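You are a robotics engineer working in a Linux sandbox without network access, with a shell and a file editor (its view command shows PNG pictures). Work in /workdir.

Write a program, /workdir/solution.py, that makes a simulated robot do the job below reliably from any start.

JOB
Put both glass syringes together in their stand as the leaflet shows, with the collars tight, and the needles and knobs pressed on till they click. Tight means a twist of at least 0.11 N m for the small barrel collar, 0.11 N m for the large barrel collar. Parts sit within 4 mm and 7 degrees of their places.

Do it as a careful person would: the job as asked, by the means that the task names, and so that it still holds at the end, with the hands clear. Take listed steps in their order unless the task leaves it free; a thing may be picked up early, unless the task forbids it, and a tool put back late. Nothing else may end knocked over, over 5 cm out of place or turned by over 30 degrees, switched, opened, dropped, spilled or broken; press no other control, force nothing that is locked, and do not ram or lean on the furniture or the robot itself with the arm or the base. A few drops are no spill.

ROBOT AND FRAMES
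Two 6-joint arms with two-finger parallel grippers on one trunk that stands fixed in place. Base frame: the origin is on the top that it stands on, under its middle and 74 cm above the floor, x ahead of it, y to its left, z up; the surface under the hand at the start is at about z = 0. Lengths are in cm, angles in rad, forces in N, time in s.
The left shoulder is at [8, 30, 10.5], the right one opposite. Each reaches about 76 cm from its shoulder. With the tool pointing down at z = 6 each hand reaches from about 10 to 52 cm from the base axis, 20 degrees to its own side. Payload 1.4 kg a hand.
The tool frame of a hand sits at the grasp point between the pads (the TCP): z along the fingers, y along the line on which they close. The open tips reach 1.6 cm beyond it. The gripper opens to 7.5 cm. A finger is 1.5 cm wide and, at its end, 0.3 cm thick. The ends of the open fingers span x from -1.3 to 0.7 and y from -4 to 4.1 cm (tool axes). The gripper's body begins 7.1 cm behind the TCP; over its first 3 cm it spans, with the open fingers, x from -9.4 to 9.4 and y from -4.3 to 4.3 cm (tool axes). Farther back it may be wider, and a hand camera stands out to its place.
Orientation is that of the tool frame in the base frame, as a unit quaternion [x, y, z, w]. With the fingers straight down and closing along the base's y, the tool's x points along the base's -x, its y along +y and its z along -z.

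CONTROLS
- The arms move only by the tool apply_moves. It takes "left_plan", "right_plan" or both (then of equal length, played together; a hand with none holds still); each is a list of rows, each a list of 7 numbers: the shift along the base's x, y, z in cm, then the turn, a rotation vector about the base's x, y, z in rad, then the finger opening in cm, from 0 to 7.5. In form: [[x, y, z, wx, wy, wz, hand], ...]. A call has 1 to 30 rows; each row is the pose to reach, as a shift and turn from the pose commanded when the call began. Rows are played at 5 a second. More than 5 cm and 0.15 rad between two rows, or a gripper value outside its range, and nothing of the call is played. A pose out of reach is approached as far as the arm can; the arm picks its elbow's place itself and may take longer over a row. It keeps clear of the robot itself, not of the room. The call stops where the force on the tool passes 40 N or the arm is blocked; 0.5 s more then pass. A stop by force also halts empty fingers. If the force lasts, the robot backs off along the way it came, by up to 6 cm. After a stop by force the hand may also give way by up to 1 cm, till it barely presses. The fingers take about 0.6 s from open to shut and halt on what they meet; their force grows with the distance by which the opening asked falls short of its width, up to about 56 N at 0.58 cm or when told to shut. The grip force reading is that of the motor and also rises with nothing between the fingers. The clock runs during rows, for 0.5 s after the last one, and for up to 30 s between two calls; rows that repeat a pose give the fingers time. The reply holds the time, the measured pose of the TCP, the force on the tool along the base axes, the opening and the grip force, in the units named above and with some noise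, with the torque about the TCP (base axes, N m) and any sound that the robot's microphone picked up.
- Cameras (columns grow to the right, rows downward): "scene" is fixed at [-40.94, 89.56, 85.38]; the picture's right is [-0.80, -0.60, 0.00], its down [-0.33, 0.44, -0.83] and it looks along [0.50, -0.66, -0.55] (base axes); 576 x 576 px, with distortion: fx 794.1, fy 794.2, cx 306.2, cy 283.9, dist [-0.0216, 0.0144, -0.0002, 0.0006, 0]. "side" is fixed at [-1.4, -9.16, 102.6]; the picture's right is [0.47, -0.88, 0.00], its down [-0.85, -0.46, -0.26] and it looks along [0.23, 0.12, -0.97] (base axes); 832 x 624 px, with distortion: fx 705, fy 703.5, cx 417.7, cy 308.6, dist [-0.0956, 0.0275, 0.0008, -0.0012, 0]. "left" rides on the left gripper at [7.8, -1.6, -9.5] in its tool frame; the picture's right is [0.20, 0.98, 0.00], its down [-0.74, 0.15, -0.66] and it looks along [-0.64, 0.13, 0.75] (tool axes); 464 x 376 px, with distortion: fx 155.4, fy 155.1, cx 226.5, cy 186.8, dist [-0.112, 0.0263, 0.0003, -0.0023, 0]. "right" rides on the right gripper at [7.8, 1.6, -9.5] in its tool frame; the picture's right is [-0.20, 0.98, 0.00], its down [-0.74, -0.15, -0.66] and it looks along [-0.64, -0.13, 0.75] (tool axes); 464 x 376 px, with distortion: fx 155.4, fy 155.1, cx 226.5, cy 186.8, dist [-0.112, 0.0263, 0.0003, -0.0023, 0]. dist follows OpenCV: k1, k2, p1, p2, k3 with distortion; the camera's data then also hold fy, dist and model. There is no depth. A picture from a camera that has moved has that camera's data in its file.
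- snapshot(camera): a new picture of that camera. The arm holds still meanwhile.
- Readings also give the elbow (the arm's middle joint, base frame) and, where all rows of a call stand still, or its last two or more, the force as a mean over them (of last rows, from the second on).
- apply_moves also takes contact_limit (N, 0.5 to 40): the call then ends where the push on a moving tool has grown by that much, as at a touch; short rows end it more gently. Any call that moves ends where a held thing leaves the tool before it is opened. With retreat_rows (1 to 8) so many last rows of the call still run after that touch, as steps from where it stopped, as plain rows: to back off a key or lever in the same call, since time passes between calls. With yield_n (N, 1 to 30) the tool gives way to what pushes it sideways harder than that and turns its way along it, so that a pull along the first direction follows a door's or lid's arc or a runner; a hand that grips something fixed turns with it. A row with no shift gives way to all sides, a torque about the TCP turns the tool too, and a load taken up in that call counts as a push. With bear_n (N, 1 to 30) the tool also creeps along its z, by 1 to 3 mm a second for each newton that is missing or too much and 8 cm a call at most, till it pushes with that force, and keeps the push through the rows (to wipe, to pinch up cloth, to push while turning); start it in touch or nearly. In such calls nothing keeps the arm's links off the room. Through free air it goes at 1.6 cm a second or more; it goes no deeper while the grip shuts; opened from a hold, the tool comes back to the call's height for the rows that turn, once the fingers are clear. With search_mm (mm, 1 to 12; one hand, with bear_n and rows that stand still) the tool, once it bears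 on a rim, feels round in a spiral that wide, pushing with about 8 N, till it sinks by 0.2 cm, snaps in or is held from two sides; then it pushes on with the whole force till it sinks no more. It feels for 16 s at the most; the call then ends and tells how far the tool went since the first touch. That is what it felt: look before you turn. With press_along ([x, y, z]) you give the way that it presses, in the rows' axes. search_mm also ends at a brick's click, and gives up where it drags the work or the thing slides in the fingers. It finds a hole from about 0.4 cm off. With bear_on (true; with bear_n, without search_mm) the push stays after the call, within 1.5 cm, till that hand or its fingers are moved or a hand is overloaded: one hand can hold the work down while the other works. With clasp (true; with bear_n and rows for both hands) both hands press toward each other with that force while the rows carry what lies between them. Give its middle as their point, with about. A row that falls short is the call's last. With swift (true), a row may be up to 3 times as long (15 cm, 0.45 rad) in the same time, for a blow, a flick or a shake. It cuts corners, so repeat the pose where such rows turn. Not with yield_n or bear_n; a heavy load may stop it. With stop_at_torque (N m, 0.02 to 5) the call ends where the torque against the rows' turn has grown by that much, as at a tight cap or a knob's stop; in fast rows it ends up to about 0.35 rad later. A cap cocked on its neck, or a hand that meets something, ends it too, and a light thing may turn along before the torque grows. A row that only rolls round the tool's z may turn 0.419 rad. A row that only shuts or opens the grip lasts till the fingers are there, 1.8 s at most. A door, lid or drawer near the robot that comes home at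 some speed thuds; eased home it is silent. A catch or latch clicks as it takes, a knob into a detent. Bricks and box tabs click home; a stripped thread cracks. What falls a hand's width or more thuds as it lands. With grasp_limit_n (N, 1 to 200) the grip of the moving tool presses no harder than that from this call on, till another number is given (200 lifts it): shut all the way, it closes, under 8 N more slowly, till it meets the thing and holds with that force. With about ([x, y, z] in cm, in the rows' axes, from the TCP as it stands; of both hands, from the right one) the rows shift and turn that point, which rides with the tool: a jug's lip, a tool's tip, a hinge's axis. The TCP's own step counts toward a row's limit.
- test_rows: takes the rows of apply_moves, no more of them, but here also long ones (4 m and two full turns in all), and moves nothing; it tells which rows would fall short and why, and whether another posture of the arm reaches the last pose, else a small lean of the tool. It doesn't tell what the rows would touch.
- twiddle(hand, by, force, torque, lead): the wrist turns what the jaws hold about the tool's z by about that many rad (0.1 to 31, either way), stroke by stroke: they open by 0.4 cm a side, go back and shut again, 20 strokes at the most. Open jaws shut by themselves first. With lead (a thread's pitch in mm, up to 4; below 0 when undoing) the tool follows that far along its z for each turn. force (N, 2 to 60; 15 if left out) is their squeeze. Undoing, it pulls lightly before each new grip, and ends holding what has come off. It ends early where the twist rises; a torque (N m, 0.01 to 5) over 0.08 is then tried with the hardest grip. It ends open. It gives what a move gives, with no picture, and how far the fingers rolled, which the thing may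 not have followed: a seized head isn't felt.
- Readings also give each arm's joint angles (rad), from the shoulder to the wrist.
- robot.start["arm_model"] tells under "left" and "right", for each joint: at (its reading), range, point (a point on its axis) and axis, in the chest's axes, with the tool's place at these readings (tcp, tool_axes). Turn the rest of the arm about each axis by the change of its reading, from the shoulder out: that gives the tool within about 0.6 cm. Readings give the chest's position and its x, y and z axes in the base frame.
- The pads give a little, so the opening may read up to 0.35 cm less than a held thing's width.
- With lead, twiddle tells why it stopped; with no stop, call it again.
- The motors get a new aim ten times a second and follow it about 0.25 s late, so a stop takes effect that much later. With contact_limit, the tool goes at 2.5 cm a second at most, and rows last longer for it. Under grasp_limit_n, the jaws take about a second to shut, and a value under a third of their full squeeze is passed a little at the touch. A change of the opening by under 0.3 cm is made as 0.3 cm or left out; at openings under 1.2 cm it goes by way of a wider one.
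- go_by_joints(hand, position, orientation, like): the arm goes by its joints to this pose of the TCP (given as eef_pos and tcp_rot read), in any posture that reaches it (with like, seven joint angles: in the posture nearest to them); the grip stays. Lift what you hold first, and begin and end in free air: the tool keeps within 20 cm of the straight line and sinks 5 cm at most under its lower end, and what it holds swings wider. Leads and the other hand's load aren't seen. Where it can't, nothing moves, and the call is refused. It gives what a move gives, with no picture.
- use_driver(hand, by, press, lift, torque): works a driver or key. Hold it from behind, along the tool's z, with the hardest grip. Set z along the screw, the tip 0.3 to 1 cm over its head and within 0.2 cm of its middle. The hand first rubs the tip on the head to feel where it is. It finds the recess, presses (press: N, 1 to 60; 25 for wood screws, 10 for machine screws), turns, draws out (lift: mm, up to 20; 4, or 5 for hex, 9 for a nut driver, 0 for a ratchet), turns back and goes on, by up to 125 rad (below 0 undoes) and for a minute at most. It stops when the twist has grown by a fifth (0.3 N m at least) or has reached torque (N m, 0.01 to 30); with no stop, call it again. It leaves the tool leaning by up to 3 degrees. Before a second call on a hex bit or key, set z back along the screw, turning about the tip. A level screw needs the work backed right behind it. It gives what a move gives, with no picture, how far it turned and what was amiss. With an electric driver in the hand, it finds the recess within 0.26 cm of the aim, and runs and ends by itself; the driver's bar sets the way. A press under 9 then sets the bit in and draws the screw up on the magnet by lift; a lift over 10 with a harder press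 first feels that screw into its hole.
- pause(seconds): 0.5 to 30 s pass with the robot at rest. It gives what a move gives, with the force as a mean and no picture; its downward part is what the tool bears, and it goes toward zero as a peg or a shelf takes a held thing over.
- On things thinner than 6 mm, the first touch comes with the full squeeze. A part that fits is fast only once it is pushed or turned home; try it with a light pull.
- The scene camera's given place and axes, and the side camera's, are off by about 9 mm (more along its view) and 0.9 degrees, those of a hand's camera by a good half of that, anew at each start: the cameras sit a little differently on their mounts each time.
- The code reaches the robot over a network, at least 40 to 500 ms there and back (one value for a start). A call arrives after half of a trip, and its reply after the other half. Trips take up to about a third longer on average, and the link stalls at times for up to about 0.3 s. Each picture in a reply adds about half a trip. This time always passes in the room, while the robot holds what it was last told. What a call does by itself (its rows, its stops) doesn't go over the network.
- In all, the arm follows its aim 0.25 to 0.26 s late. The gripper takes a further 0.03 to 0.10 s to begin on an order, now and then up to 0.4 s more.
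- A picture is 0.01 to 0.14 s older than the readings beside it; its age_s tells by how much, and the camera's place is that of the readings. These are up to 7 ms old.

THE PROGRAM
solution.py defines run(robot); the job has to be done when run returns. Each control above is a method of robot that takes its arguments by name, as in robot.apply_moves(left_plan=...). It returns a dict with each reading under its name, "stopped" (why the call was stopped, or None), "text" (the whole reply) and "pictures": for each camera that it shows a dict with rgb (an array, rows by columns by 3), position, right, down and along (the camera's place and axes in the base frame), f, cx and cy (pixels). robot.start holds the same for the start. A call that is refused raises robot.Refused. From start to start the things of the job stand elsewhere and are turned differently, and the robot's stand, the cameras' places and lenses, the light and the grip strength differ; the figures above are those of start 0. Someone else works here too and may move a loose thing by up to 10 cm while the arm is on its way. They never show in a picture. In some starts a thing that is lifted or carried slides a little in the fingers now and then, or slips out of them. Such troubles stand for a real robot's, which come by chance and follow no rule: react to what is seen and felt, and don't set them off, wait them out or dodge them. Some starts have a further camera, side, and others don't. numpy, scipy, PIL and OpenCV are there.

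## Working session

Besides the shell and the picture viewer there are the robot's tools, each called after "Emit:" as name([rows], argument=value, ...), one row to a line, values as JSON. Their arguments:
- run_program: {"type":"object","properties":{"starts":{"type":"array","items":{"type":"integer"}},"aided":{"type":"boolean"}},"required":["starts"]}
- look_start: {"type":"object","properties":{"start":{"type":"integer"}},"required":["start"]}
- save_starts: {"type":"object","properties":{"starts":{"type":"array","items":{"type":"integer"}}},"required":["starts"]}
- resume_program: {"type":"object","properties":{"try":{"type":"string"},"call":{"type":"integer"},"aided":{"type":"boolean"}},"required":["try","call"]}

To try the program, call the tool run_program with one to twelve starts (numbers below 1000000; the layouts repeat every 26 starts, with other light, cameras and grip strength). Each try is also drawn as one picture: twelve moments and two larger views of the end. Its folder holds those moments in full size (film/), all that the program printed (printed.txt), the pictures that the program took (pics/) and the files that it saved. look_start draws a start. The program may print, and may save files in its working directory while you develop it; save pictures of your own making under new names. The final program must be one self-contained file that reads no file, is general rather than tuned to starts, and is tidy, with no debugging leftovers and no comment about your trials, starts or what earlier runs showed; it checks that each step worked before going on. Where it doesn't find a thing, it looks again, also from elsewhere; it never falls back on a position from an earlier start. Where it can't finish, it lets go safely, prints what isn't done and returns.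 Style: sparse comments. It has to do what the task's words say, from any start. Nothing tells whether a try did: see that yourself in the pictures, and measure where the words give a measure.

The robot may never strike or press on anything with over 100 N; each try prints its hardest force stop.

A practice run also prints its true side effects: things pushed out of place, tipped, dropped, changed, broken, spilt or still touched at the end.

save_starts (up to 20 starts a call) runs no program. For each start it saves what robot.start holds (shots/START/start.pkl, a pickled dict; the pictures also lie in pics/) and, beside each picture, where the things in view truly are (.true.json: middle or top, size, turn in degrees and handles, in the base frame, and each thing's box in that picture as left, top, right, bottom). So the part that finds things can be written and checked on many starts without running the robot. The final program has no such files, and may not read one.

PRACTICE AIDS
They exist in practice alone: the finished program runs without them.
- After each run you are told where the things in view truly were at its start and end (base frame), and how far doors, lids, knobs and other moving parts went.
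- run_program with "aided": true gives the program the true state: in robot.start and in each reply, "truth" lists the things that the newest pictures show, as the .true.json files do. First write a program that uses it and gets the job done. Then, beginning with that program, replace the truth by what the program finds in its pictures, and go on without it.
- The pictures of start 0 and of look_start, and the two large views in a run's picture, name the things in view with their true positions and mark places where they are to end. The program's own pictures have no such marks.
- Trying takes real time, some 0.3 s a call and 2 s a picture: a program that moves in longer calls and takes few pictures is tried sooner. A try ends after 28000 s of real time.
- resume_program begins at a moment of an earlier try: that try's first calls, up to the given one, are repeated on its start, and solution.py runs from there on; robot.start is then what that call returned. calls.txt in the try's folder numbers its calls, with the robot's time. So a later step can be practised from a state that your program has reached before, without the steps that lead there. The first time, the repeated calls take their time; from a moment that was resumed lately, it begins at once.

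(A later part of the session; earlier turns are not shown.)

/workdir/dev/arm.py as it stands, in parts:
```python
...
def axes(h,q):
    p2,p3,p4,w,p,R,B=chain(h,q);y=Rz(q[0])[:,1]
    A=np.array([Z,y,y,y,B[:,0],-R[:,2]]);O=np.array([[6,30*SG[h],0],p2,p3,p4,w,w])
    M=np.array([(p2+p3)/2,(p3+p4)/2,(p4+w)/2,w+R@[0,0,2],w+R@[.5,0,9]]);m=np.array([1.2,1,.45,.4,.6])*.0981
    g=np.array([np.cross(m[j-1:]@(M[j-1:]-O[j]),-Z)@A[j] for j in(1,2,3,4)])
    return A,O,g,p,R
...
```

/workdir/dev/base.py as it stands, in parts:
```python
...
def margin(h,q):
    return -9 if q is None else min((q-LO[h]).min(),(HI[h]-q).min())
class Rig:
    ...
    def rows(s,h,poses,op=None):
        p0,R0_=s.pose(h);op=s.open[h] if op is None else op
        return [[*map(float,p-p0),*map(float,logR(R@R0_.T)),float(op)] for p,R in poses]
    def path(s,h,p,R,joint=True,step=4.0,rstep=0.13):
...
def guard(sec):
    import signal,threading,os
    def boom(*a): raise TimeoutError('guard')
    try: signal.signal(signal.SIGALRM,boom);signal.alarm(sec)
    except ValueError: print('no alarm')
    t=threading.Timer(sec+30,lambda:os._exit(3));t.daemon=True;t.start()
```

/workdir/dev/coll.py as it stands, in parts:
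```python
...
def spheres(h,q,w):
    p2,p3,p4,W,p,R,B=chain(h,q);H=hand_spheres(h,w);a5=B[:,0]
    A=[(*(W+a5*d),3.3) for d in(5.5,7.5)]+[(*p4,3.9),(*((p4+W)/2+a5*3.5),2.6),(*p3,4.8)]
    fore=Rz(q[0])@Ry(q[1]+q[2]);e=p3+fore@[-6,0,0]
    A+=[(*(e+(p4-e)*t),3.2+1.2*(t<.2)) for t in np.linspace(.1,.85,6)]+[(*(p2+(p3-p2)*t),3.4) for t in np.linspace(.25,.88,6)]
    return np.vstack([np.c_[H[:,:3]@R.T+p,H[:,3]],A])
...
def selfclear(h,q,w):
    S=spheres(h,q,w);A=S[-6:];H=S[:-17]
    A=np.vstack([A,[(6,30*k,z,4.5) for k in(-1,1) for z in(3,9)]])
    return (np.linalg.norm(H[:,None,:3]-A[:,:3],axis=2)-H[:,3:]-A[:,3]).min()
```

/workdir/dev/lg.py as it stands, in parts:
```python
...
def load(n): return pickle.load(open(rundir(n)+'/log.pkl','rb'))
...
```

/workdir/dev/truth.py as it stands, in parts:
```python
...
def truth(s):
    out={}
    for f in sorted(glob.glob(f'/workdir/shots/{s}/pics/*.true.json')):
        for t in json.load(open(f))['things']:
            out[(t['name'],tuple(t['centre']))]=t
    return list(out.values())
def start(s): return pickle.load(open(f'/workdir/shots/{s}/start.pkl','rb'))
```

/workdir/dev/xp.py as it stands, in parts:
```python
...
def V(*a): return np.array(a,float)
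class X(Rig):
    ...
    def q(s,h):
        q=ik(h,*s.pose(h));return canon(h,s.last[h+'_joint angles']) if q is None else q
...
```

```bash
cd /workdir && cat dev/truth.py dev/edge.py dev/fit1.py dev/cam.py; sed -n 1,200p dev/cal6.py; cat dev/fing2.py
```

```text
import json,glob,pickle,numpy as np
def truth(s):
    out={}
    for f in sorted(glob.glob(f'/workdir/shots/{s}/pics/*.true.json')):
        for t in json.load(open(f))['things']:
            out[(t['name'],tuple(t['centre']))]=t
    return list(out.values())
def start(s): return pickle.load(open(f'/workdir/shots/{s}/start.pkl','rb'))
from cam import *
# solids: ('box',x,y,z0,z1,hx,hy,yaw) / ('cyl',x,y,z0,z1,r) / ('hole',x,y,z,r)
def place(solids,x,y,yaw):
    c,s=math.cos(yaw),math.sin(yaw);o=[]
    for k in solids:
        t=(k[0],x+c*k[1]-s*k[2],y+s*k[1]+c*k[2])+tuple(k[3:])
        o.append(t[:7]+(t[7]+yaw,) if k[0]=='box' else t)
    return o
def outline(solids,eye,ds=0.5,ref=None):
    P=[];T=[];ok=[]
    def line(a,b,vis,n):
        t=(np.arange(n)+.5)/n;P.append(a+np.outer(t,b-a));T.append(np.tile(unit(b-a),(n,1)));ok.append(np.full(n,vis))
    def circle(x,y,z,r,n,vis):
        a=np.arange(n)*2*np.pi/n;N=np.c_[np.cos(a),np.sin(a),0*a]
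        p=N*r+[x,y,z];P.append(p);T.append(np.c_[-N[:,1],N[:,0],0*a]);ok.append(vis|(((eye-p)*N).sum(1)>0))
    for i,k in enumerate(solids):
        kr=k if ref is None else ref[i]
        if k[0]=='box':
            A=Rz(k[7]);c=np.array([k[1],k[2],(k[3]+k[4])/2]);h=np.array([k[5],k[6],(k[4]-k[3])/2]);e=A.T@(eye-c)
            hr=np.array([kr[5],kr[6],(kr[4]-kr[3])/2])
            for a in range(3):
                b,d=(a+1)%3,(a+2)%3
                for sb in(-1,1):
                    for sd in(-1,1):
                        v=np.zeros(3);v[b]=sb*h[b];v[d]=sd*h[d];u=np.zeros(3);u[a]=max(h[a]-.2,.01)
                        line(c+A@(v-u),c+A@(v+u),sb*e[b]>h[b] or sd*e[d]>h[d],max(1,int(2*hr[a]/ds)))
        elif k[0]=='cyl':
            _,x,y,z0,z1,r=k;d=eye[:2]-[x,y];L=np.linalg.norm(d);n=max(12,int(2*np.pi*kr[5]/ds*1.5))
            for sg in(-1,1):
                a=math.atan2(d[1],d[0])+sg*math.acos(min(1,r/L));p=np.array([x+r*math.cos(a),y+r*math.sin(a),0])
                line(p+Z*z0,p+Z*z1,L>r,max(2,int((kr[4]-kr[3])/ds*1.5)))
            circle(x,y,z1,r,n,eye[2]>z1);circle(x,y,z0,r,n,eye[2]<z0)
        else:
            _,x,y,z,r=k;circle(x,y,z,r,max(12,int(2*np.pi*kr[4]/ds*1.5)),True);ok[-1]&=eye[2]>z
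    return np.vstack(P),np.vstack(T),np.concatenate(ok)
def hidden(P,eye,solids,eps=0.04):
    d=eye-P;hid=np.zeros(len(P),bool);dz=np.where(abs(d[:,2])<1e-9,1e-9,d[:,2])
    for k in solids:
        if k[0]=='hole': continue
        a,b=(k[3]+eps-P[:,2])/dz,(k[4]-eps-P[:,2])/dz;t0=np.maximum(np.minimum(a,b),0);t1=np.minimum(np.maximum(a,b),1)
        o=P[:,:2]-k[1:3]
        if k[0]=='box':
            A=Rz(k[7])[:2,:2];o=o@A;e=d[:,:2]@A;e=np.where(abs(e)<1e-9,1e-9,e);h=np.array(k[5:7])-eps
            a,b=(-h-o)/e,(h-o)/e;t0=np.maximum(t0,np.minimum(a,b).max(1));t1=np.minimum(t1,np.maximum(a,b).min(1))
        else:
            e=d[:,:2];A=(e*e).sum(1)+1e-12;B=(o*e).sum(1);q=B*B-A*((o*o).sum(1)-(k[5]-eps)**2);s=np.sqrt(np.maximum(q,0))
            t0=np.maximum(t0,(-B-s)/A);t1=np.minimum(t1,(-B+s)/A)
        hid|=t1>t0
    return hid
def prep(c):
    if not hasattr(c,'im'):
        im=cv2.GaussianBlur(c.rgb.astype(np.float32),(0,0),0.6);c.im=im
    return c.im
def profile(c,uv,n,R,step=0.5):
    im=prep(c);off=np.arange(-R-1,R+1.01,step);t=np.c_[-n[:,1],n[:,0]];S=0
    for k in(-1,0,1):
        m=(uv[:,None]+k*t[:,None]+off[None,:,None]*n[:,None]).astype(np.float32)
        S=S+cv2.remap(im,m[...,0],m[...,1],cv2.INTER_CUBIC,borderMode=cv2.BORDER_REPLICATE)/3
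    return off,S
def peaks(c,uv,n,R,K=4):
    off,S=profile(c,uv,n,R)
    G=S[:,2:]-S[:,:-2];G=np.sqrt((G*G).mean(2)+2*G.var(2));off=off[1:-1]
    a,b,d=G[:,:-2],G[:,1:-1],G[:,2:];pk=(b>a)&(b>=d)
    pos=off[1:-1]+0.25*(a-d)/np.minimum(a-2*b+d,-1e-6)
    st=np.where(pk,b,0);idx=np.argsort(-st,1)[:,:K]
    return np.take_along_axis(pos,idx,1),np.take_along_axis(st,idx,1)
def normals(c,P,T):
    uv=c.proj(P);t=c.proj(P+0.02*T)-uv;t/=np.linalg.norm(t,axis=1,keepdims=True)+1e-9
    return uv,np.c_[-t[:,1],t[:,0]]
def inview(c,P,uv,m=4):
    X=(P-c.p)@c.R
    return (X[:,2]>1)&(X[:,2]>0.4*np.linalg.norm(X,axis=1))&(uv[:,0]>m)&(uv[:,0]<c.w-m)&(uv[:,1]>m)&(uv[:,1]<c.h-m)
def draw(c,P,sc=3,col=(0,0,255),im=None,gam=1):
    if im is None: im=cv2.resize((255*(c.rgb[...,::-1]/255.)**gam).astype(np.uint8),None,fx=sc,fy=sc,interpolation=cv2.INTER_CUBIC)
    for u in c.proj(P): cv2.circle(im,tuple(np.round(((u+.5)*sc-.5)*8).astype(int).tolist()),7,col,-1,cv2.LINE_AA,3)
    return im
import sys;sys.path.insert(0,'/workdir/dev')
from lg import *
from edge import *
from truth import truth
G=dict(bx=11,by=5,bz=1.2,tx=10.5,ty=2,t0=9.3,t1=9.8,px=9,pr=.6,sx=5,r1=1.55,r2=1.75,h1=1.05,h2=1.25,k1=1.1,k2=1.3)
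def stand(G):
    return [('box',0,0,0,G['bz'],G['bx'],G['by'],0),('box',0,0,G['t0'],G['t1'],G['tx'],G['ty'],0),('cyl',G['px'],0,G['bz'],G['t0'],G['pr']),('cyl',-G['px'],0,G['bz'],G['t0'],G['pr']),
     ('cyl',-G['sx'],0,G['t1'],11.8,G['r1']),('cyl',G['sx'],0,G['t1'],11.8,G['r2']),('hole',-G['sx'],0,11.8,G['h1']),('hole',G['sx'],0,11.8,G['h2'])]
def scene(G,T):
    S=[]
    for t in T:
        x,y=t['centre'][:2];a=t['yaw']*D
        if 'stand' in t['name']: S+=place(stand(G),x,y,a)
        if 'block' in t['name']: S+=place([('box',0,0,0,t['size'][2],t['size'][0]/2,t['size'][1]/2,0)],x,y,a)
    return S
def gmask(c):
    g=cv2.GaussianBlur(c.rgb.max(2),(0,0),1)<62
    n,l=cv2.connectedComponents(g.astype(np.uint8));m=(l==l[-3,c.w//2])&g
    return cv2.dilate(m.astype(np.uint8),np.ones((7,7)))>0
def moved(c,d):
    import copy;o=copy.copy(c);o.p=c.p+d[:3];o.R=rv(d[3:])@c.R;return o
def samples(c,S):
    P,T,ok=outline(S,c.p);ok&=~hidden(P,c.p,S);uv,n=normals(c,P,T);ok&=inview(c,P,uv)
    i=np.clip(uv.round().astype(int),0,[c.w-1,c.h-1]);ok&=~c.mask[i[:,1],i[:,0]]
    return P[ok],uv[ok],n[ok],ok
def assign(pos,st,r,sig):
    w=np.minimum(st,25)/25*(st>3)*np.exp(-.5*((pos-r[:,None])/sig)**2);s=w.sum(1)
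    return (w*pos).sum(1)/(s+1e-9),s/(s+0.15)
def fit(c,S):
    prep(c);c0=c
    P,uv,n,_=samples(c,S)
    gx=cv2.Sobel(cv2.GaussianBlur(c.im,(0,0),1.2),-1,1,0)/8;gy=cv2.Sobel(cv2.GaussianBlur(c.im,(0,0),1.2),-1,0,1)/8
    best=(-1,)
    for a in np.arange(-7,7.1,1):
      for b in np.arange(-7,7.1,1):
       for e in (-4,-2,0,2,4):
        d=np.r_[0,0,0,c.R@[a*D,b*D,e*D]];u=np.clip(moved(c,d).proj(P).round().astype(int),0,[c.w-1,c.h-1])
        g=gx[u[:,1],u[:,0]]*n[:,:1]+gy[u[:,1],u[:,0]]*n[:,1:];s=np.minimum(np.abs(g).mean(1),10).sum()
        if s>best[0]: best=(s,d)
    c=moved(c,best[1])
    for R,sigs in((10,(5,4,3,2.5)),(6,(2.5,2,1.5,1.2)),(3,(1,.8,.7,.7))):
        P,uv,n,_=samples(c,S);pos,st=peaks(c,uv,n,R)
        J=np.array([((moved(c,e*1e-3).proj(P)-uv)*n).sum(1)*1e3 for e in np.eye(6)]).T;d=np.zeros(6)
        for sig in np.repeat(sigs,3):
            y,w=assign(pos,st,J@d,sig);d=np.linalg.solve(J.T@(J*w[:,None])+np.diag([1,1,1,100,100,100])*sig**2,J.T@(w*y))
        c=moved(c,d)
    c.q=w.mean();c.rms=math.sqrt((w*(y-J@d)**2).sum()/w.sum())
    return c
if __name__=='__main__':
    T=truth(4);S=scene(G,T);ims=[];out=[]
    for p in pics(5)+pics(6):
        if p['tag']!='stand': continue
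        c0=Cam(p);c0.mask=gmask(c0);c=fit(c0,S);out.append(c)
        print(p['cam'],p['i'],c.p-c0.p,logR(c.R@c0.R.T)/D,'%.2f %.2f'%(c.q,c.rms))
        ims.append(draw(c,samples(c,S)[0])[::-1,::-1])
    pickle.dump(out,open('v/cams.pkl','wb'))
    mont([ims[i][300:] for i in(1,3,5,8)],'v/a.png',2,.7)
from base import *
class Cam:
    def __init__(s,pic):
        s.p=np.array(pic['position'],float);R=np.array([pic['right'],pic['down'],pic['along']],float).T
        u,_,v=np.linalg.svd(R);s.R=u@v
        s.f=np.array([pic['f'],pic.get('fy',pic['f'])]);s.c=np.array([pic['cx'],pic['cy']]);s.k=np.array(pic.get('dist',np.zeros(5)),float)
        s.rgb=pic['rgb'];s.h,s.w=s.rgb.shape[:2]
    def pix(s,X):
        z=np.maximum(X[...,2],1e-3);x=X[...,0]/z;y=X[...,1]/z;r=np.minimum(x*x+y*y,9);k1,k2,p1,p2,k3=s.k
        g=1+r*(k1+r*(k2+r*k3))
        return np.stack([x*g+2*p1*x*y+p2*(r+2*x*x),y*g+p1*(r+2*y*y)+2*p2*x*y],-1)*s.f+s.c
    def proj(s,P): return s.pix((np.asarray(P,float)-s.p)@s.R)
    def ray(s,uv):
        uv=np.asarray(uv,float);x=(uv-s.c)/s.f;X=np.concatenate([x,np.ones(x.shape[:-1]+(1,))],-1)
        for _ in range(25): X[...,:2]+=0.7*(uv-s.pix(X))/s.f
        d=X@s.R.T;return d/np.linalg.norm(d,axis=-1,keepdims=True)
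def ortho(c,o,ex,ey,xr,yr,res=30,grid=1,gam=1):
    xs=np.arange(xr[0],xr[1],1/res);ys=np.arange(yr[1],yr[0],-1/res)
    P=o+xs[None,:,None]*ex+ys[:,None,None]*ey
    uv=c.proj(P).astype(np.float32)
    im=cv2.remap(np.ascontiguousarray(c.rgb[...,::-1]),uv[...,0],uv[...,1],cv2.INTER_CUBIC)
    im=(255*(im/255.)**gam).astype(np.uint8)
    if grid:
        for x in range(int(xr[0]),int(xr[1])+1,grid):
            for y in range(int(yr[0]),int(yr[1])+1,grid):
                cv2.circle(im,(int((x-xr[0])*res),int((yr[1]-y)*res)),2 if x%5==0 and y%5==0 else 1,(0,0,255) if x==0 or y==0 else (0,255,255),-1)
    return im
import sys;sys.path.insert(0,'/workdir/dev')
from arm import *
I=pickle.load(open('/workdir/v/info.pkl','rb'));m=pickle.load(open('/workdir/v/fing.pkl','rb'))[2];out={}
for st in I:
    X=I[st];no=len(X[0]['g'])-6;N=44+no;v=np.r_[MEAN,MEAN,np.zeros(no)];mu=v.copy();sd=np.r_[SD,SD,np.tile([.03,.03,.3],no//3)]
    for k,h in enumerate(SG): mu[22*k+16:22*k+22]=m[st,h];sd[22*k+16:22*k+22]=[.04,.03,.06,.001,.001,.003]
    for it in range(4):
        H=np.diag(1/sd**2);b=H@(mu-v);pq=X[0]['q'];E=[]
        for x in X:
            way=np.sign(x['q'][0]-pq[0]);pq=x['q']
            if x['tag']!='cal': continue
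            k=22*(x['h']=='right');p,R,K=cam_pose(x['h'],x['q'],v[k:k+22],x['mp'],x['mR'],way)
            J=np.zeros((6+no,N+6));J[:6,k:k+22]=K;J[6:,44:N]=np.eye(no);J[:6,N:]=K[:,:6]*.06*D;r=np.r_[x['p']-p,logR(x['R']@R.T),-v[44:]]
            h=J.T@x['H']@J;g=J.T@(x['H']@r+x['g']);h[N:,N:]+=np.eye(6);Iv=np.linalg.inv(h[N:,N:]);H+=h[:N,:N]-h[:N,N:]@Iv@h[N:,:N];b+=g[:N]-h[:N,N:]@Iv@g[N:];E.append(r[:6])
        v=v+np.linalg.solve(H,b)
    print(st,np.median(abs(np.array(E)),0)*1.48/[1,1,1,D,D,D],v[44:])
    for k,h in enumerate(SG): a=v[22*k:22*k+22];out[st,h]=a;print('  ',h,a[:6]/D,a[6:9],a[9:11]/D,a[11:16]/D,a[16:19]-m[st,h][:3])
    for h in SG:
        q=ik(h,np.array([30,10*SG[h],12.]),ori(-SG[h]*.6,.5));p,R=true_pose(h,q,out[st,h]);print('    err',p-fk(h,q)[0],logR(R@fk(h,q)[1].T)/D)
pickle.dump(out,open('/workdir/v/arms.pkl','wb'))
from fing1 import *
from truth import start
M=pickle.load(open('v/mounts.pkl','rb'))
C=[]
for st in M:
    for p in getpics('008_start%d'%st):
        if p['tag']=='grip': c=toolcam(p);c.key=(st,c.hand);prep(c);C.append(c)
m={(st,h):M[st][h][0].copy() for st in M for h in SG};keys=list(m)
SEG=[('far',{1:3,-1:6},[-.55,0,1.4],[-4.3,0,-4.]),('out',{1:-1,-1:3},[.9,1.8,-4.4],[.9,.65,-1.6]),('out2',{1:-1,-1:6},[.9,.45,-.6],[.7,.2,1.2]),('top',{1:-1},[.8,2.2,-6.8],[.8,2.18,-5.2]),
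 ('wrist l',{0:-1},[-3.12,2.56,-10.08],[-3.2,2.6,-8.83]),('wrist r',{0:-1},[-4.15,-2.78,-8.8],[-3.84,-2.77,-9.93]),('rail',{0:6},[-.05,-.44,-7.1],[-.13,-2.77,-7.07]),
 ('bar',{1:3},[.64,-2.41,-6.41],[.58,-3.2,-6.42]),('tip',{1:3},[.45,.1,1.6],[.05,.05,1.6])]
E=np.array([[s[2],s[3]] for s in SEG],float);E0=E.copy()
def pts(c,E):
    P=[];T=[];W=[]
    for i,s in enumerate(SEG):
      for k,op in s[1].items():
        if c.op<op: continue
        n=max(3,int(np.linalg.norm(E0[i,1]-E0[i,0])*3));t=np.linspace(0,1,n);f=np.array([1,SG[c.hand]*(k or 1),1])
        P.append((E[i,0]+np.outer(t,E[i,1]-E[i,0])+[0,abs(k)*c.op/2,0])*f);T.append(np.tile(unit(E[i,1]-E[i,0])*f*f[1],(n,1)));W+=[(i,x,f[1],k) for x in t]
    return np.vstack(P),np.vstack(T),np.array(W)
def step_edges(c,uv,n,R):
    off,S=profile(c,uv,n,R);S=S.max(2);G=(S[:,2:]-S[:,:-2]);G=np.where(S[:,:-2]<130,G,0);off=off[1:-1]
    a,b,d=G[:,:-2],G[:,1:-1],G[:,2:];pk=(b>a)&(b>=d);pos=off[1:-1]+.25*(a-d)/np.minimum(a-2*b+d,-1e-6);st=np.where(pk,b,0);idx=np.argsort(-st,1)[:,:3]
    return np.take_along_axis(pos,idx,1),np.take_along_axis(st,idx,1)*(np.take_along_axis(st,idx,1)>10)
nE=E.size;N=nE+7*len(keys);bias={k:0. for k in keys}
for it,(R,sig) in enumerate([(8,3),(6,2),(5,1.5),(4,1),(3,.7),(3,.5),(3,.4),(3,.4),(3,.4)]):
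    dat=[]
    for c in C:
        setm(c,m[c.key]);P,T,W=pts(c,E);uv,n=normals(c,P,T);pos,stg=step_edges(c,uv,n,R);pos=pos-bias[c.key];J=np.zeros((len(P),N));k=nE+7*keys.index(c.key)
        J[:,k:k+6]=np.array([((moved(c,e*1e-3).proj(P)-uv)*n).sum(1)*1e3 for e in np.eye(6)]).T;J[:,k+6]=1;g=-J[:,k:k+3].copy();g[:,1]*=W[:,2]
        for r,(i,t,_,_) in enumerate(W): i=int(i);J[r,6*i:6*i+3]=g[r]*(1-t);J[r,6*i+3:6*i+6]=g[r]*t
        dat.append((J,pos,stg,W,np.full(len(P),c.op)))
    J,pos,stg,W,ops=[np.concatenate(x) for x in zip(*dat)];d=np.zeros(N)
    H0=np.zeros((N,N));b0=np.zeros(N);pr=np.full(E.shape,1/.5**2)
    pr[0,:,1]=1/.01**2;pr[-1,:,2]=1/.05**2
    H0[:nE,:nE]=np.diag(pr.ravel());b0[:nE]=(pr*(E0-E)).ravel()
    for k,key in enumerate(keys):
        mu,Cv=M[key[0]][key[1]];Iv=np.linalg.inv(Cv+np.diag(np.r_[[.03**2]*3,[(.05*D)**2]*3]));s=slice(nE+7*k,nE+7*k+6);H0[s,s]=Iv;b0[s]=Iv@(mu-m[key]);H0[s.stop,s.stop]=100;b0[s.stop]=-100*bias[key]
    for k in range(4):
        y,w=assign(pos,stg,J@d,sig);ww=w/(sig**2*3);d=np.linalg.solve(H0+J.T@(J*ww[:,None]),b0+J.T@(ww*y))
    E=E+d[:nE].reshape(E.shape)
    for k,key in enumerate(keys): m[key]=m[key]+d[nE+7*k:nE+7*k+6];bias[key]+=d[nE+7*k+6]
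r=y-J@d
for i,s in enumerate(SEG):
    print(s[0],E[i].ravel(),end=' ')
    for f in s[1]: k=(W[:,0]==i)&(W[:,3]==f);print('| w %.2f rms %.2f'%(w[k].mean(),np.sqrt((w*r*r)[k].sum()/w[k].sum())),[round(float(np.average(r[kk],weights=w[kk])),2) for o in(7.5,4,2,0) for kk in[k&(abs(ops-o)<.3)] if kk.any()],end=' ')
    print()
for key in keys: print(key,m[key]/[1,1,1,D,D,D],(m[key]-M[key[0]][key[1]][0])/[1,1,1,D,D,D],round(bias[key],2))
pickle.dump((SEG,E,m),open('v/fing.pkl','wb'))
ims=[draw(setm(c,m[c.key]),pts(c,E)[0],gam=.6)[::-1,::-1][:780,240:1200] for c in C]
mont([ims[i] for i in(0,12,16,20)],'v/a.png',2,.9)
```

```bash
cd /workdir && python3 - <<'EOF'
import sys;sys.path.insert(0,'dev')
from truth import *
import numpy as np
for n in range(26):
    T=truth(n);f=lambda k:[t for t in T if k in t['name']]
    s=start(n)
    print(n,' '.join('%s(%d,%d,%d)'%(k[:3],*[round(v) for v in t['centre'][:2]],t['yaw']) for k in('stand','barrel block','needle block','plunger block','leaflet') for t in f(k)),' '.join('%s(%d,%d)'%(k[:1],*[round(v) for v in t['centre'][:2]]) for k in('collar','knob') for t in f(k)),'H',np.round(s['left_eef_pos']).astype(int).tolist(),np.round(s['right_eef_pos']).astype(int).tolist())
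EOF
```

```text
0 sta(11,13,177) bar(36,34,-74) nee(23,28,-113) plu(33,-14,-103) lea(56,-2,-90) c(21,-11) c(14,-8) k(41,-13) k(30,-27) H [40, 30, 11] [39, -30, 12]
1 sta(37,-12,-168) bar(44,8,-56) nee(15,5,-94) plu(39,-41,-97) lea(63,-19,-88) c(26,-28) c(39,-26) k(32,-43) k(20,-46) H [40, 30, 12] [40, -30, 13]
2 sta(19,-9,179) bar(36,-2,-98) nee(20,7,-74) plu(44,-35,-78) c(27,-21) c(19,-35) k(35,-44) k(36,-19) H [40, 30, 11] [19, -63, 12]
3 sta(33,-18,13) bar(38,3,-114) nee(20,-1,-82) plu(42,-50,-108) lea(62,-14,-86) c(23,-33) c(33,-38) k(39,-35) k(16,-44) H [40, 30, 10] [40, -30, 13]
4 sta(28,-2,164) bar(41,16,-82) nee(24,21,-80) plu(38,-21,-84) lea(62,-3,-90) c(26,-15) c(26,-27) k(22,-47) k(30,-21) H [39, 30, 11] [40, -30, 12]
5 sta(23,-15,-29) bar(36,5,-80) nee(20,4,-76) plu(36,-37,-108) lea(62,-18,-90) c(24,-28) c(18,-32) k(46,-7) k(26,-40) H [40, 30, 11] [40, -30, 12]
6 sta(23,18,-89) bar(42,31,-84) nee(31,41,-112) plu(39,-10,-95) lea(57,19,-91) c(34,11) c(32,0) k(16,-1) k(35,-25) H [40, 30, 11] [40, -30, 12]
7 sta(21,0,33) bar(42,24,-72) nee(30,23,-67) plu(35,-26,-116) lea(58,1,-90) c(33,-14) c(16,-14) k(20,-39) k(42,-43) H [40, 30, 11] [40, -30, 12]
8 sta(33,5,176) bar(40,22,-115) nee(22,18,-87) plu(32,-15,-102) lea(58,-6,-90) c(17,-7) c(15,-19) k(39,-43) k(31,-31) H [39, 30, 11] [40, -30, 12]
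9 sta(39,14,-65) bar(44,36,-69) nee(26,26,-84) plu(38,-14,-97) lea(62,18,-87) c(26,-1) c(19,-4) k(51,-17) k(22,7) H [40, 30, 11] [40, -30, 12]
10 sta(38,16,-82) bar(46,42,-78) nee(34,41,-58) plu(45,-9,-84) c(24,12) c(33,-8) k(22,19) k(54,-22) H [24, 50, 11] [40, -30, 12]
11 sta(28,13,167) bar(37,35,-80) nee(25,31,-92) plu(39,-22,-108) lea(55,16,-93) c(18,-6) c(36,-9) k(30,-5) k(50,-14) H [40, 30, 11] [40, -30, 12]
12 sta(35,3,178) bar(39,19,-115) nee(16,9,-55) plu(38,-25,-82) lea(60,0,-88) c(28,-16) c(25,-28) k(50,-42) k(38,-41) H [40, 30, 11] [40, -30, 12]
13 sta(29,-1,8) bar(43,21,-101) nee(20,15,-99) plu(46,-17,-92) lea(63,-9,-90) c(33,-12) c(37,-18) k(15,-45) k(42,-37) H [40, 30, 11] [40, -30, 12]
14 sta(37,1,161) bar(37,25,-93) nee(28,17,-92) plu(42,-27,-75) lea(62,-8,-89) c(26,-15) c(40,-14) k(21,-29) k(19,-17) H [40, 30, 11] [40, -30, 12]
15 sta(32,12,120) bar(43,34,-55) nee(29,36,-95) plu(45,-14,-93) lea(62,13,-91) c(37,-6) c(25,-12) k(46,1) k(19,-18) H [40, 30, 11] [40, -30, 12]
16 sta(18,7,-134) bar(39,23,-96) nee(27,27,-97) plu(37,-19,-115) lea(57,9,-95) c(34,5) c(19,-8) k(26,-23) k(24,-8) H [40, 30, 11] [40, -30, 12]
17 sta(38,-1,-54) bar(46,20,-82) nee(19,13,-111) plu(40,-24,-67) lea(62,0,-93) c(25,-23) c(17,-21) k(15,-30) k(18,-6) H [40, 30, 11] [40, -30, 12]
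18 sta(35,6,-96) bar(38,28,-63) nee(28,25,-90) plu(43,-18,-90) lea(59,10,-92) c(15,1) c(24,-3) k(45,-4) k(20,-9) H [40, 30, 11] [40, -30, 12]
19 sta(23,-7,-66) bar(38,4,-89) nee(27,17,-86) plu(32,-35,-78) lea(56,1,-84) c(32,-22) c(16,-26) k(6,-43) k(25,-37) H [40, 30, 11] [40, -30, 12]
20 sta(36,-12,119) bar(38,10,-63) nee(14,4,-122) plu(39,-40,-116) c(20,-23) c(29,-40) k(20,-54) k(50,-40) H [40, 30, 11] [19, -63, 12]
21 sta(35,12,6) bar(38,32,-70) nee(26,33,-90) plu(35,-7,-102) lea(58,-4,-92) c(22,-6) c(28,-18) k(42,2) k(36,-30) H [40, 30, 11] [40, -30, 12]
22 sta(42,17,75) bar(42,45,-103) nee(23,39,-84) plu(38,-6,-78) lea(62,23,-92) c(24,11) c(18,0) k(55,-6) k(17,-17) H [40, 30, 11] [40, -30, 12]
23 sta(28,6,93) bar(40,24,-81) nee(27,26,-99) plu(32,-16,-117) lea(56,10,-89) c(23,-14) c(18,-9) k(38,10) k(39,-3) H [40, 30, 11] [40, -30, 12]
24 sta(39,2,-171) bar(38,20,-78) nee(27,21,-113) plu(46,-20,-66) lea(63,-4,-90) c(34,-8) c(28,-27) k(26,-11) k(40,-37) H [40, 30, 11] [40, -30, 12]
25 sta(33,5,-176) bar(45,30,-84) nee(25,24,-94) plu(34,-22,-95) lea(61,4,-89) c(17,0) c(16,-11) k(39,-7) k(44,-9) H [39, 30, 11] [40, -30, 12]
```

```bash
cd /workdir && cat > solution.py <<'EOF'
import sys; sys.path.insert(0,'/workdir/dev')
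from xp import *
def run(robot):
    guard(600);g=Rig(robot);out=[]
    for h in('left',):
      for r,th,off in((18,30,0),(20.7,25,0),(16,20,0),(14,10,0),(18,30,30)):
        a=-1.2*SG[h];R=ori(a+off*D,th*D);P=[(V(6+r*math.cos(a),30*SG[h]+r*math.sin(a),z),R) for z in np.arange(20,0,-2.)]
        t=time.time();x=robot.test_rows(**{h+'_plan':g.rows(h,P)});print(r,th,off,time.time()-t,[k for k in x if k not in g.last],x['text'][:900])
EOF
echo
```

```text
(no output)
```

Emit:
run_program(starts=[4])

```text
start 4: the program ran to its end; ended at 1 s after 5 calls; force stops 0; side effects: none; picture: runs/015_start4/film.png
truly, at the start (base frame, cm): syringe stand middle [28.5, -1.9, 5.9], turned 164.0 degrees; small syringe barrel middle [40.6, 21.0, 4.1], turned -82.0 degrees; small syringe plunger middle [37.0, -16.5, 5.2], turned -84.0 degrees; large syringe barrel middle [42.0, 11.0, 4.7], turned -82.0 degrees; large syringe plunger middle [38.1, -26.4, 5.8], turned -84.0 degrees; capped syringe needle middle [23.0, 24.3, 3.8], turned -80.0 degrees; small barrel collar middle [26.0, -14.6, 0.7], turned -74.0 degrees; thumb knob middle [22.1, -46.8, 0.8], turned -51.0 degrees; capped syringe needle middle [24.0, 18.4, 3.8], turned -80.0 degrees; large barrel collar middle [26.5, -27.2, 0.7], turned -63.0 degrees; thumb knob middle [30.0, -20.8, 0.8], turned 32.0 degrees; plunger block middle [37.6, -21.4, 0.8], turned -84.0 degrees; barrel block middle [41.3, 16.0, 1.7], turned -82.0 degrees; needle block middle [23.5, 21.3, 2.2], turned -80.0 degrees; leaflet middle [61.9, -3.4, 13.3], turned -90.0 degrees
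truly, at the end (base frame, cm): syringe stand middle [28.5, -1.9, 5.9], turned 164.0 degrees; small syringe barrel middle [40.6, 21.0, 4.1], turned -82.0 degrees; small syringe plunger middle [37.0, -16.5, 5.2], turned -84.0 degrees; large syringe barrel middle [42.0, 11.0, 4.7], turned -82.0 degrees; large syringe plunger middle [38.1, -26.4, 5.8], turned -84.0 degrees; capped syringe needle middle [23.0, 24.3, 3.8], turned -80.0 degrees; small barrel collar middle [26.0, -14.6, 0.7], turned -74.0 degrees; thumb knob middle [22.1, -46.8, 0.8], turned -51.0 degrees; capped syringe needle middle [24.0, 18.4, 3.8], turned -80.0 degrees; large barrel collar middle [26.5, -27.2, 0.7], turned -63.0 degrees; thumb knob middle [30.0, -20.8, 0.8], turned 32.0 degrees; plunger block middle [37.6, -21.4, 0.8], turned -84.0 degrees; barrel block middle [41.3, 16.0, 1.7], turned -82.0 degrees; needle block middle [23.5, 21.3, 2.2], turned -80.0 degrees; leaflet middle [61.9, -3.4, 13.3], turned -90.0 degrees
18 30 0 0.19072294235229492 ['left hand would fall short'] left hand would fall short: row 6, 7, 8, 9, 10 (row 6: the arm would meet the robot's body; short by 0.8 cm and 0.0 rad; no clear posture reaches the last pose from here; it does with the tool turned by [0.227, 0.436, -0.192] rad about the base axes)
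20.7 25 0 0.11122941970825195 ['every row is in reach'] every row is in reach
16 20 0 0.14790582656860352 ['left hand would fall short'] left hand would fall short: row 7, 8, 9, 10 (row 7: the arm would meet the robot's body; short by 2.1 cm and 0.0 rad; no clear posture reaches the last pose from here; it does with the tool turned by [0.227, 0.454, -0.122] rad about the base axes)
14 10 0 0.14101576805114746 ['left hand would fall short'] left hand would fall short: row 1, 7, 8, 9, 10 (row 1: joint 4 at its end (1 is at the shoulder); short by 2.5 cm and 0.087 rad; no clear posture reaches the last pose from here; it does with the tool turned by [0.209, 0.471, -0.07] rad about the base axes)
18 30 30 0.11828994750976562 ['every row is in reach'] every row is in reach
```

```bash
mkdir -p /workdir/src && cd /workdir && cat > src/a_kin.py <<'EOF'
"""Assembles two glass syringes in their stand with two arms and their hand cameras (cm, rad, N)."""
import itertools
import math

import cv2
import numpy as np
from scipy.spatial.transform import Rotation

DEG = math.pi / 180
UP = np.array([0.0, 0.0, 1.0])
SIDE = {'left': 1, 'right': -1}
OTHER = {'left': 'right', 'right': 'left'}


class Trouble(Exception):
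    """A step did not work; it may be tried again."""


# ---------------------------------------------------------------- geometry

def vec(*x):
    return np.array(x, float)


def norm(v):
    return np.linalg.norm(v, axis=-1)


def unit(v):
    return v / (norm(v)[..., None] + 1e-12)


def wrap(a):
    return (a + math.pi) % (2 * math.pi) - math.pi


def exp_rot(w):
    return cv2.Rodrigues(np.asarray(w, float))[0]


def log_rot(R):
    return Rotation.from_matrix(R).as_rotvec()


def rot(axis, angle):
    """Rotation about a base axis; angle may be an array."""
    c, s = np.cos(angle), np.sin(angle)
    i, j = (axis + 1) % 3, (axis + 2) % 3
    R = np.zeros(np.shape(angle) + (3, 3))
    R[..., axis, axis] = 1
    R[..., i, i] = R[..., j, j] = c
    R[..., j, i], R[..., i, j] = s, -s
    return R


DOWN = np.diag([-1.0, 1.0, -1.0])


def aim(heading, tilt):
    """Tool axes with the fingers tilted from straight down toward a heading, closing level."""
    return rot(2, heading) @ rot(1, -np.asarray(tilt)) @ DOWN


# ---------------------------------------------------------------- arm kinematics

UPPER_ARM, FOREARM, WRIST_LINK, ELBOW_BEND = 26.403, 25.224, 7.398, 0.2402
TOOL = vec(4.4, 0, 16.631)
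JOINT_LOW = {'left': vec(-3.019, -1.536, .035, -1.536, -1.536, -2.059),
             'right': vec(-2.583, -1.536, .035, -1.536, -1.536, -2.059)}
JOINT_HIGH = {'left': vec(2.583, 2.059, 3.054, 1.536, 1.536, 2.059),
              'right': vec(3.019, 2.059, 3.054, 1.536, 1.536, 2.059)}


def pivot(hand):
    return vec(6, 30 * SIDE[hand], 10.5)


def bearing(hand, p):
    return np.arctan2(p[..., 1] - pivot(hand)[1], p[..., 0] - pivot(hand)[0])


def chain(hand, q):
    """Shoulder, elbow, forearm end, wrist centre, TCP, tool axes and wrist-link axes."""
    turn = rot(2, q[..., 0])
    shoulder = pivot(hand) + 2 * turn[..., 0]
    elbow = shoulder + UPPER_ARM * (turn @ rot(1, q[..., 1]))[..., 2]
    fore = elbow + FOREARM * (turn @ rot(1, q[..., 1] + q[..., 2] - ELBOW_BEND))[..., 2]
    link = turn @ rot(1, q[..., 1] + q[..., 2] + q[..., 3] - math.pi)
    wrist = fore - WRIST_LINK * link[..., 2]
    R = link @ rot(0, q[..., 4]) @ rot(2, q[..., 5]) @ DOWN
    return shoulder, elbow, fore, wrist, wrist + R @ TOOL, R, link


def forward(hand, q):
    return chain(hand, q)[4:6]


def inverse(hand, p, R):
    """Elbow-up joint angles, NaN where out of reach."""
    w = p - R @ TOOL - pivot(hand)
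    turn = np.arctan2(w[..., 1], w[..., 0])
    M = rot(2, -turn) @ R @ DOWN
    pitch = np.arctan2(M[..., 0, 2], M[..., 2, 2])
    r = np.hypot(w[..., 0], w[..., 1]) - 2 + WRIST_LINK * np.sin(pitch)
    z = w[..., 2] + WRIST_LINK * np.cos(pitch)
    k = (r * r + z * z - UPPER_ARM ** 2 - FOREARM ** 2) / (2 * UPPER_ARM * FOREARM)
    bend = np.arccos(np.where(abs(k) < 1, k, np.nan))
    lift = np.arctan2(r, z) - np.arctan2(FOREARM * np.sin(bend), UPPER_ARM + FOREARM * k)
    elbow = bend + ELBOW_BEND
    return np.stack([turn, lift, elbow, pitch + math.pi - lift - elbow,
                     np.arcsin(np.clip(-M[..., 1, 2], -1, 1)), np.arctan2(M[..., 1, 0], M[..., 1, 1])], -1)
EOF
cat > dev/sc1.py <<'EOF'
import sys; sys.path.insert(0,'/workdir/dev')
from xp import *
import re
def run(robot):
    guard(900);g=Rig(robot);out=[];rng=np.random.default_rng(int(abs(robot.start['left_eef_pos'][0])*1000))
    for i in range(20000):
        if len(out)>=420: break
        h=['left','right'][i%2];a=-SG[h]*rng.uniform(-.3,1.9);th=rng.choice([rng.uniform(10,45),rng.uniform(10,90)]);off=rng.uniform(-80,80)*(rng.random()<.8);z=rng.choice([rng.uniform(1,12),rng.uniform(12,28)])
        R=ori(a+off*D,th*D);P=[]
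        for r in np.arange(38,8,-1.):
            p=V(6+r*math.cos(a),30*SG[h]+r*math.sin(a),z);q=ik(h,p,R)
            if margin(h,q)>.02 and (not P or abs(q-P[-1][2]).max()<.3): P.append((p,R,q))
            elif P: break
        if len(P)<4 or selfclear(h,P[-1][2],4)>4: continue
        op=float(rng.choice([0,4,7.5]))
        try: x=robot.test_rows(**{h+'_plan':g.rows(h,[k[:2] for k in P],op)})
        except robot.Refused as e: print(e);continue
        out.append((h,[k[2] for k in P],op,x['text']))
    pickle.dump((out,{h:g.q(h) for h in SG}),open('sc.pkl','wb'));print(len(out))
EOF
cp dev/sc1.py solution.py
```

```text
(no output)
```

Emit:
run_program(starts=[4,5], aided=true)

```text
start 4: the program ran to its end; ended at 46 s after 420 calls; force stops 0; side effects: none; picture: runs/016_start4/film.png
truly, at the start (base frame, cm): syringe stand middle [28.5, -1.9, 5.9], turned 164.0 degrees; small syringe barrel middle [40.6, 21.0, 4.1], turned -82.0 degrees; small syringe plunger middle [37.0, -16.5, 5.2], turned -84.0 degrees; large syringe barrel middle [42.0, 11.0, 4.7], turned -82.0 degrees; large syringe plunger middle [38.1, -26.4, 5.8], turned -84.0 degrees; capped syringe needle middle [23.0, 24.3, 3.8], turned -80.0 degrees; small barrel collar middle [26.0, -14.6, 0.7], turned -74.0 degrees; thumb knob middle [22.1, -46.8, 0.8], turned -51.0 degrees; capped syringe needle middle [24.0, 18.4, 3.8], turned -80.0 degrees; large barrel collar middle [26.5, -27.2, 0.7], turned -63.0 degrees; thumb knob middle [30.0, -20.8, 0.8], turned 32.0 degrees; plunger block middle [37.6, -21.4, 0.8], turned -84.0 degrees; barrel block middle [41.3, 16.0, 1.7], turned -82.0 degrees; needle block middle [23.5, 21.3, 2.2], turned -80.0 degrees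; leaflet middle [61.9, -3.4, 13.3], turned -90.0 degrees
truly, at the end (base frame, cm): syringe stand middle [28.5, -1.9, 5.9], turned 164.0 degrees; small syringe barrel middle [40.6, 21.0, 4.1], turned -82.0 degrees; small syringe plunger middle [37.0, -16.5, 5.2], turned -84.0 degrees; large syringe barrel middle [42.0, 11.0, 4.7], turned -82.0 degrees; large syringe plunger middle [38.1, -26.4, 5.8], turned -84.0 degrees; capped syringe needle middle [23.0, 24.3, 3.8], turned -80.0 degrees; small barrel collar middle [26.0, -14.6, 0.7], turned -74.0 degrees; thumb knob middle [22.1, -46.8, 0.8], turned -51.0 degrees; capped syringe needle middle [24.0, 18.4, 3.8], turned -80.0 degrees; large barrel collar middle [26.5, -27.2, 0.7], turned -63.0 degrees; thumb knob middle [30.0, -20.8, 0.8], turned 32.0 degrees; plunger block middle [37.6, -21.4, 0.8], turned -84.0 degrees; barrel block middle [41.3, 16.0, 1.7], turned -82.0 degrees; needle block middle [23.5, 21.3, 2.2], turned -80.0 degrees; leaflet middle [61.9, -3.4, 13.3], turned -90.0 degrees
420

start 5: the program ran to its end; ended at 73 s after 420 calls; force stops 0; side effects: none; picture: runs/016_start5/film.png
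truly, at the start (base frame, cm): syringe stand middle [23.3, -15.1, 5.9], turned -29.0 degrees; small syringe barrel middle [35.3, 9.7, 4.1], turned -80.0 degrees; small syringe plunger middle [37.8, -32.5, 5.2], turned -108.0 degrees; large syringe barrel middle [37.0, -0.2, 4.7], turned -80.0 degrees; large syringe plunger middle [34.6, -42.0, 5.8], turned -108.0 degrees; capped syringe needle middle [19.7, 7.1, 3.8], turned -76.0 degrees; small barrel collar middle [23.8, -28.2, 0.7], turned -70.0 degrees; thumb knob middle [45.8, -6.6, 0.8], turned -48.0 degrees; capped syringe needle middle [21.1, 1.3, 3.8], turned -76.0 degrees; large barrel collar middle [18.2, -31.5, 0.7], turned -75.0 degrees; thumb knob middle [25.6, -39.5, 0.8], turned 84.0 degrees; plunger block middle [36.2, -37.2, 0.8], turned -108.0 degrees; leaflet middle [61.8, -18.1, 13.3], turned -90.0 degrees; barrel block middle [36.2, 4.7, 1.7], turned -80.0 degrees; needle block middle [20.4, 4.2, 2.2], turned -76.0 degrees
truly, at the end (base frame, cm): syringe stand middle [23.3, -15.1, 5.9], turned -29.0 degrees; small syringe barrel middle [35.3, 9.7, 4.1], turned -80.0 degrees; small syringe plunger middle [37.8, -32.5, 5.2], turned -108.0 degrees; large syringe barrel middle [37.0, -0.2, 4.7], turned -80.0 degrees; large syringe plunger middle [34.6, -42.0, 5.8], turned -108.0 degrees; capped syringe needle middle [19.7, 7.1, 3.8], turned -76.0 degrees; small barrel collar middle [23.8, -28.2, 0.7], turned -70.0 degrees; thumb knob middle [45.8, -6.6, 0.8], turned -48.0 degrees; capped syringe needle middle [21.1, 1.3, 3.8], turned -76.0 degrees; large barrel collar middle [18.2, -31.5, 0.7], turned -75.0 degrees; thumb knob middle [25.6, -39.5, 0.8], turned 84.0 degrees; plunger block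 middle [36.2, -37.2, 0.8], turned -108.0 degrees; leaflet middle [61.8, -18.1, 13.3], turned -90.0 degrees; barrel block middle [36.2, 4.7, 1.7], turned -80.0 degrees; needle block middle [20.4, 4.2, 2.2], turned -76.0 degrees
420
```

```bash
cd /workdir && cat > dev/sc2.py <<'EOF'
import sys; sys.path.insert(0,'/workdir/dev')
from xp import *
import re,collections
data=[];why=collections.Counter()
for st in(4,5):
    out,q0=pickle.load(open('runs/016_start%d/sc.pkl'%st,'rb'))
    for h,Q,op,t in out:
        m=re.search(r'short: row ([\d, ]+) \(row (\d+): ([^;]*);',t)
        if not m: data.append((h,Q,op,None));why['ok']+=1;continue
        why[m[3]]+=1;rows=[int(x) for x in m[1].split(',')]
        if 'body' in m[3] and rows[0]>1: data.append((h,Q,op,rows[0]-1))
print(why)
pickle.dump(data,open('v/sc.pkl','wb'))
rows=[]
for h,Q,op,k in data:
    if k is None: continue
    q=(Q[k]+Q[k-1])/2;p2,p3,p4,W,p,R,B=chain(h,q);S=spheres(h,q,op);b=np.array([6,30*SG[h],0]);A=Rz(q[0])
    Hs=S[:-12];loc=(Hs[:,:3]-b)@A
    d=np.hypot(loc[:,0],loc[:,1])-Hs[:,3];i=d.argmin()
    U=S[-6:];du=(np.linalg.norm(Hs[:,None,:3]-U[:,:3],axis=2)-Hs[:,3:]-U[:,3]);
    dm=(np.hypot(S[:,0]+1,S[:,1])-S[:,3]).min()
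    rows.append((selfclear(h,q,op),d[i],loc[i,2],du.min(),dm,*(q/D),*((W-b)@A)[[0,2]],*((p4-b)@A)[[0,2]]))
rows=np.array(rows);np.set_printoptions(precision=1,linewidth=200);rows=rows[np.argsort(rows[:,0])]
print(len(rows));print(rows[::max(1,len(rows)//45)])
ok=[min(selfclear(h,q,op) for q in Q[:k]) for h,Q,op,k in data];print(np.percentile(ok,[0,5,25,50,75]))
EOF
python3 dev/sc2.py
```

```text
Counter({"the arm would meet the robot's body": 682, 'ok': 158})
547
[[ -0.7  -0.4  22.   -5.   23.3   3.4 -63.9 167.9  44.1 -54.7 -52.7   7.4  15.7   3.5  22. ]
 [ -0.3   1.   18.5  -5.   21.8  38.4 -33.6 133.2  70.1   0.    0.   13.9  27.   12.5  34.3]
 [  0.1   1.7  18.3  -5.   25.2   2.1 -32.  132.8  68.1  -0.   -0.   14.6  26.9  13.2  34.2]
 [  0.5   5.    9.4  -5.   11.2 -89.1 -41.9 150.8  67.7  44.5  85.    9.9  20.5   9.5  27.9]
 [  0.7   0.3  36.2  -5.   11.5  86.7 -52.9 133.8  63.7   0.    0.    8.5  30.2   4.2  36.2]
 [  0.9   5.3  10.2  -5.   16.5 -53.1 -39.9 148.7  60.5  17.4  57.8  11.6  21.3  10.2  28.5]
 [  1.    3.2  16.5  -5.   26.2  25.  -29.8 134.7  61.5   0.    0.   15.8  25.8  14.1  32.9]
 [  1.1   5.6  10.2  -5.   25.9  -4.5 -36.1 148.8  45.3   7.2  17.3  14.1  21.1  11.4  27.9]
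 [  1.2   3.3  29.2  -5.   21.7 -38.1 -49.2 149.6  63.   10.2  30.5   9.3  22.2   7.2  29.2]
 [  1.3   3.6  14.4  -5.   26.2  -8.  -31.7 140.4  58.1   2.1   8.9  15.   23.6  13.3  30.8]
 [  1.4   5.6  11.3  -5.   26.8  -3.8 -41.9 145.2  53.3 -22.9 -42.   12.5  23.6   9.6  30.3]
 [  1.5  -1.4  36.   -5.   27.   10.8 -57.1 134.7  59.8   0.    0.    7.5  30.5   2.5  36. ]
 [  1.6   6.    8.1  -5.   26.    2.1 -37.1 152.1  31.2   0.    0.   14.9  20.5  10.8  26.6]
 [  1.6   3.3  15.8  -5.   18.6  49.9 -34.8 136.1  58.    0.   -0.   14.7  26.3  12.1  33.2]
 [  1.7   4.3  31.   -5.   20.1  27.8 -45.9 144.7  56.6  33.4  50.4  11.3  24.3   8.2  31. ]
 [  1.7   2.2  27.3  -5.   26.1 -17.3 -53.  154.7  29.2 -16.5 -13.8  11.7  22.4   6.1  27.3]
 [  1.8   4.7  26.6  -5.   26.4  -2.  -44.5 154.5  31.7 -21.5 -25.   13.2  20.8   8.6  26.6]
 [  1.9   4.4  23.5  -5.   23.3  11.7 -43.4 161.4  43.3 -38.7 -61.6  10.7  16.5   8.3  23.5]
 [  1.9  -2.   31.   -5.   24.1 -33.  -78.2 138.2  49.7   0.    0.    1.3  30.8  -5.6  33.3]
 [  1.9   1.6  27.4  -5.   27.5  11.6 -55.1 154.9  29.    0.    0.   11.3  22.7   5.5  27.4]
 [  2.    6.3  11.   -5.   22.   42.6 -30.1 143.7  39.7   2.5   5.   16.9  22.4  13.6  29. ]
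 [  2.1   6.2  33.5  -5.   12.8 -65.4 -29.5 152.   28.9  -0.1  -0.2  16.4  18.9  12.9  25.4]
 [  2.1   1.1  35.7  -5.   12.8 -68.2 -17.5 140.7  44.9  -0.   -0.   19.4  20.   17.8  27.3]
 [  2.2   2.   29.7  -5.   27.2 -15.7 -52.9 149.3  33.7  -0.   -0.   11.6  24.9   5.9  29.7]
 [  2.2   3.3  34.9  -5.   25.8  -4.1 -22.6 138.4  49.2  -0.8  -3.1  18.4  22.5  16.5  29.6]
 [  2.3   6.5  11.2  -5.   27.3   9.3 -38.7 144.3  45.   20.9  32.4  14.3  23.9  10.7  30.3]
 [  2.3   4.4  31.8  -5.   16.  -38.2 -45.3 142.9  47.5 -29.  -34.8  12.5  25.7   8.3  31.8]
 [  2.4   6.4  11.7  -5.   10.9  69.7 -32.1 142.5  41.4   0.    0.   16.5  23.4  13.   29.9]
 [  2.4   6.4  33.4  -5.   26.1   4.3 -30.1 145.8  37.1  -2.1  -4.2  16.8  21.5  13.4  28.1]
 [  2.5  -1.4  30.8  -5.   16.3  68.7 -62.4 147.6  37.1 -12.1  -7.5   8.8  26.8   2.5  30.8]
 [  2.6   1.1  35.7  -5.   25.8  30.  -17.3 141.7  41.2  -0.   -0.   19.6  19.7  17.8  26.8]
 [  2.6   5.1  16.5  -5.   15.2  49.6 -40.9 138.2  81.4  33.2  87.6   9.9  25.9   9.8  33.3]
 [  2.8   6.3  27.5  -5.   23.3 -17.3 -39.4 150.9  56.9 -23.6 -62.7  11.7  20.3  10.2  27.5]
 [  2.9   5.4  31.1  -5.   25.   25.1 -42.8 143.9  39.6  20.2  22.8  14.   25.3   9.3  31.1]
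 [  3.    6.3  33.4  -5.   19.2  40.2 -29.7 150.8  62.9 -36.6 -96.7  12.5  18.5  13.   25.9]
 [  3.4   5.8  22.6  -5.   17.3  30.3 -37.1 161.7  35.6  43.5  62.5  12.2  15.6   9.7  22.6]
 [  3.7   4.2  19.4  -5.   18.9  22.2 -41.5 128.8  84.1 -10.1 -49.2   9.8  30.1   8.7  37.4]
 [  4.2   7.1  33.   -5.   24.5   5.1 -31.7 145.3  60.9  12.   65.2  13.7  21.3  13.   28.7]
 [  4.5   2.8  27.1  -5.   20.6  52.8 -51.  154.8  48.7 -49.4 -55.7  10.1  20.5   6.7  27.1]
 [  4.9   7.6  32.6  -5.   26.2   4.3 -33.2 141.1  66.4  14.2  68.   13.4  23.4  12.7  30.8]
 [  5.5   4.   25.6  -5.   18.9  56.9 -46.3 157.3  39.3 -41.9 -49.4  11.6  19.2   7.9  25.6]
 [  6.6   2.9  35.   -5.    9.8 -77.3 -21.7 145.6  50.6 -12.6 -66.3  16.6  19.   15.9  26.3]
 [ 13.3  -2.3  36.9  -5.    0.4  92.9   1.   93.4  63.6   8.   19.   30.1  34.1  27.4  41. ]
 [ 14.4   5.6  35.5  -5.    1.5  82.5  18.6  95.6  53.8 -14.4 -49.5  36.8  23.7  35.2  31. ]
 [ 16.   -1.1  36.8  -5.    5.4 -77.3   3.7 123.2  27.8 -28.  -44.9  30.1  20.2  26.9  26.9]
 [ 17.8   0.8  35.8  -5.    0.1  95.5 -16.7 129.7  11.8  -8.7  -6.   25.4  27.5  19.3  31.8]]
[-0.4  0.3  1.8  2.6  3.5]
```

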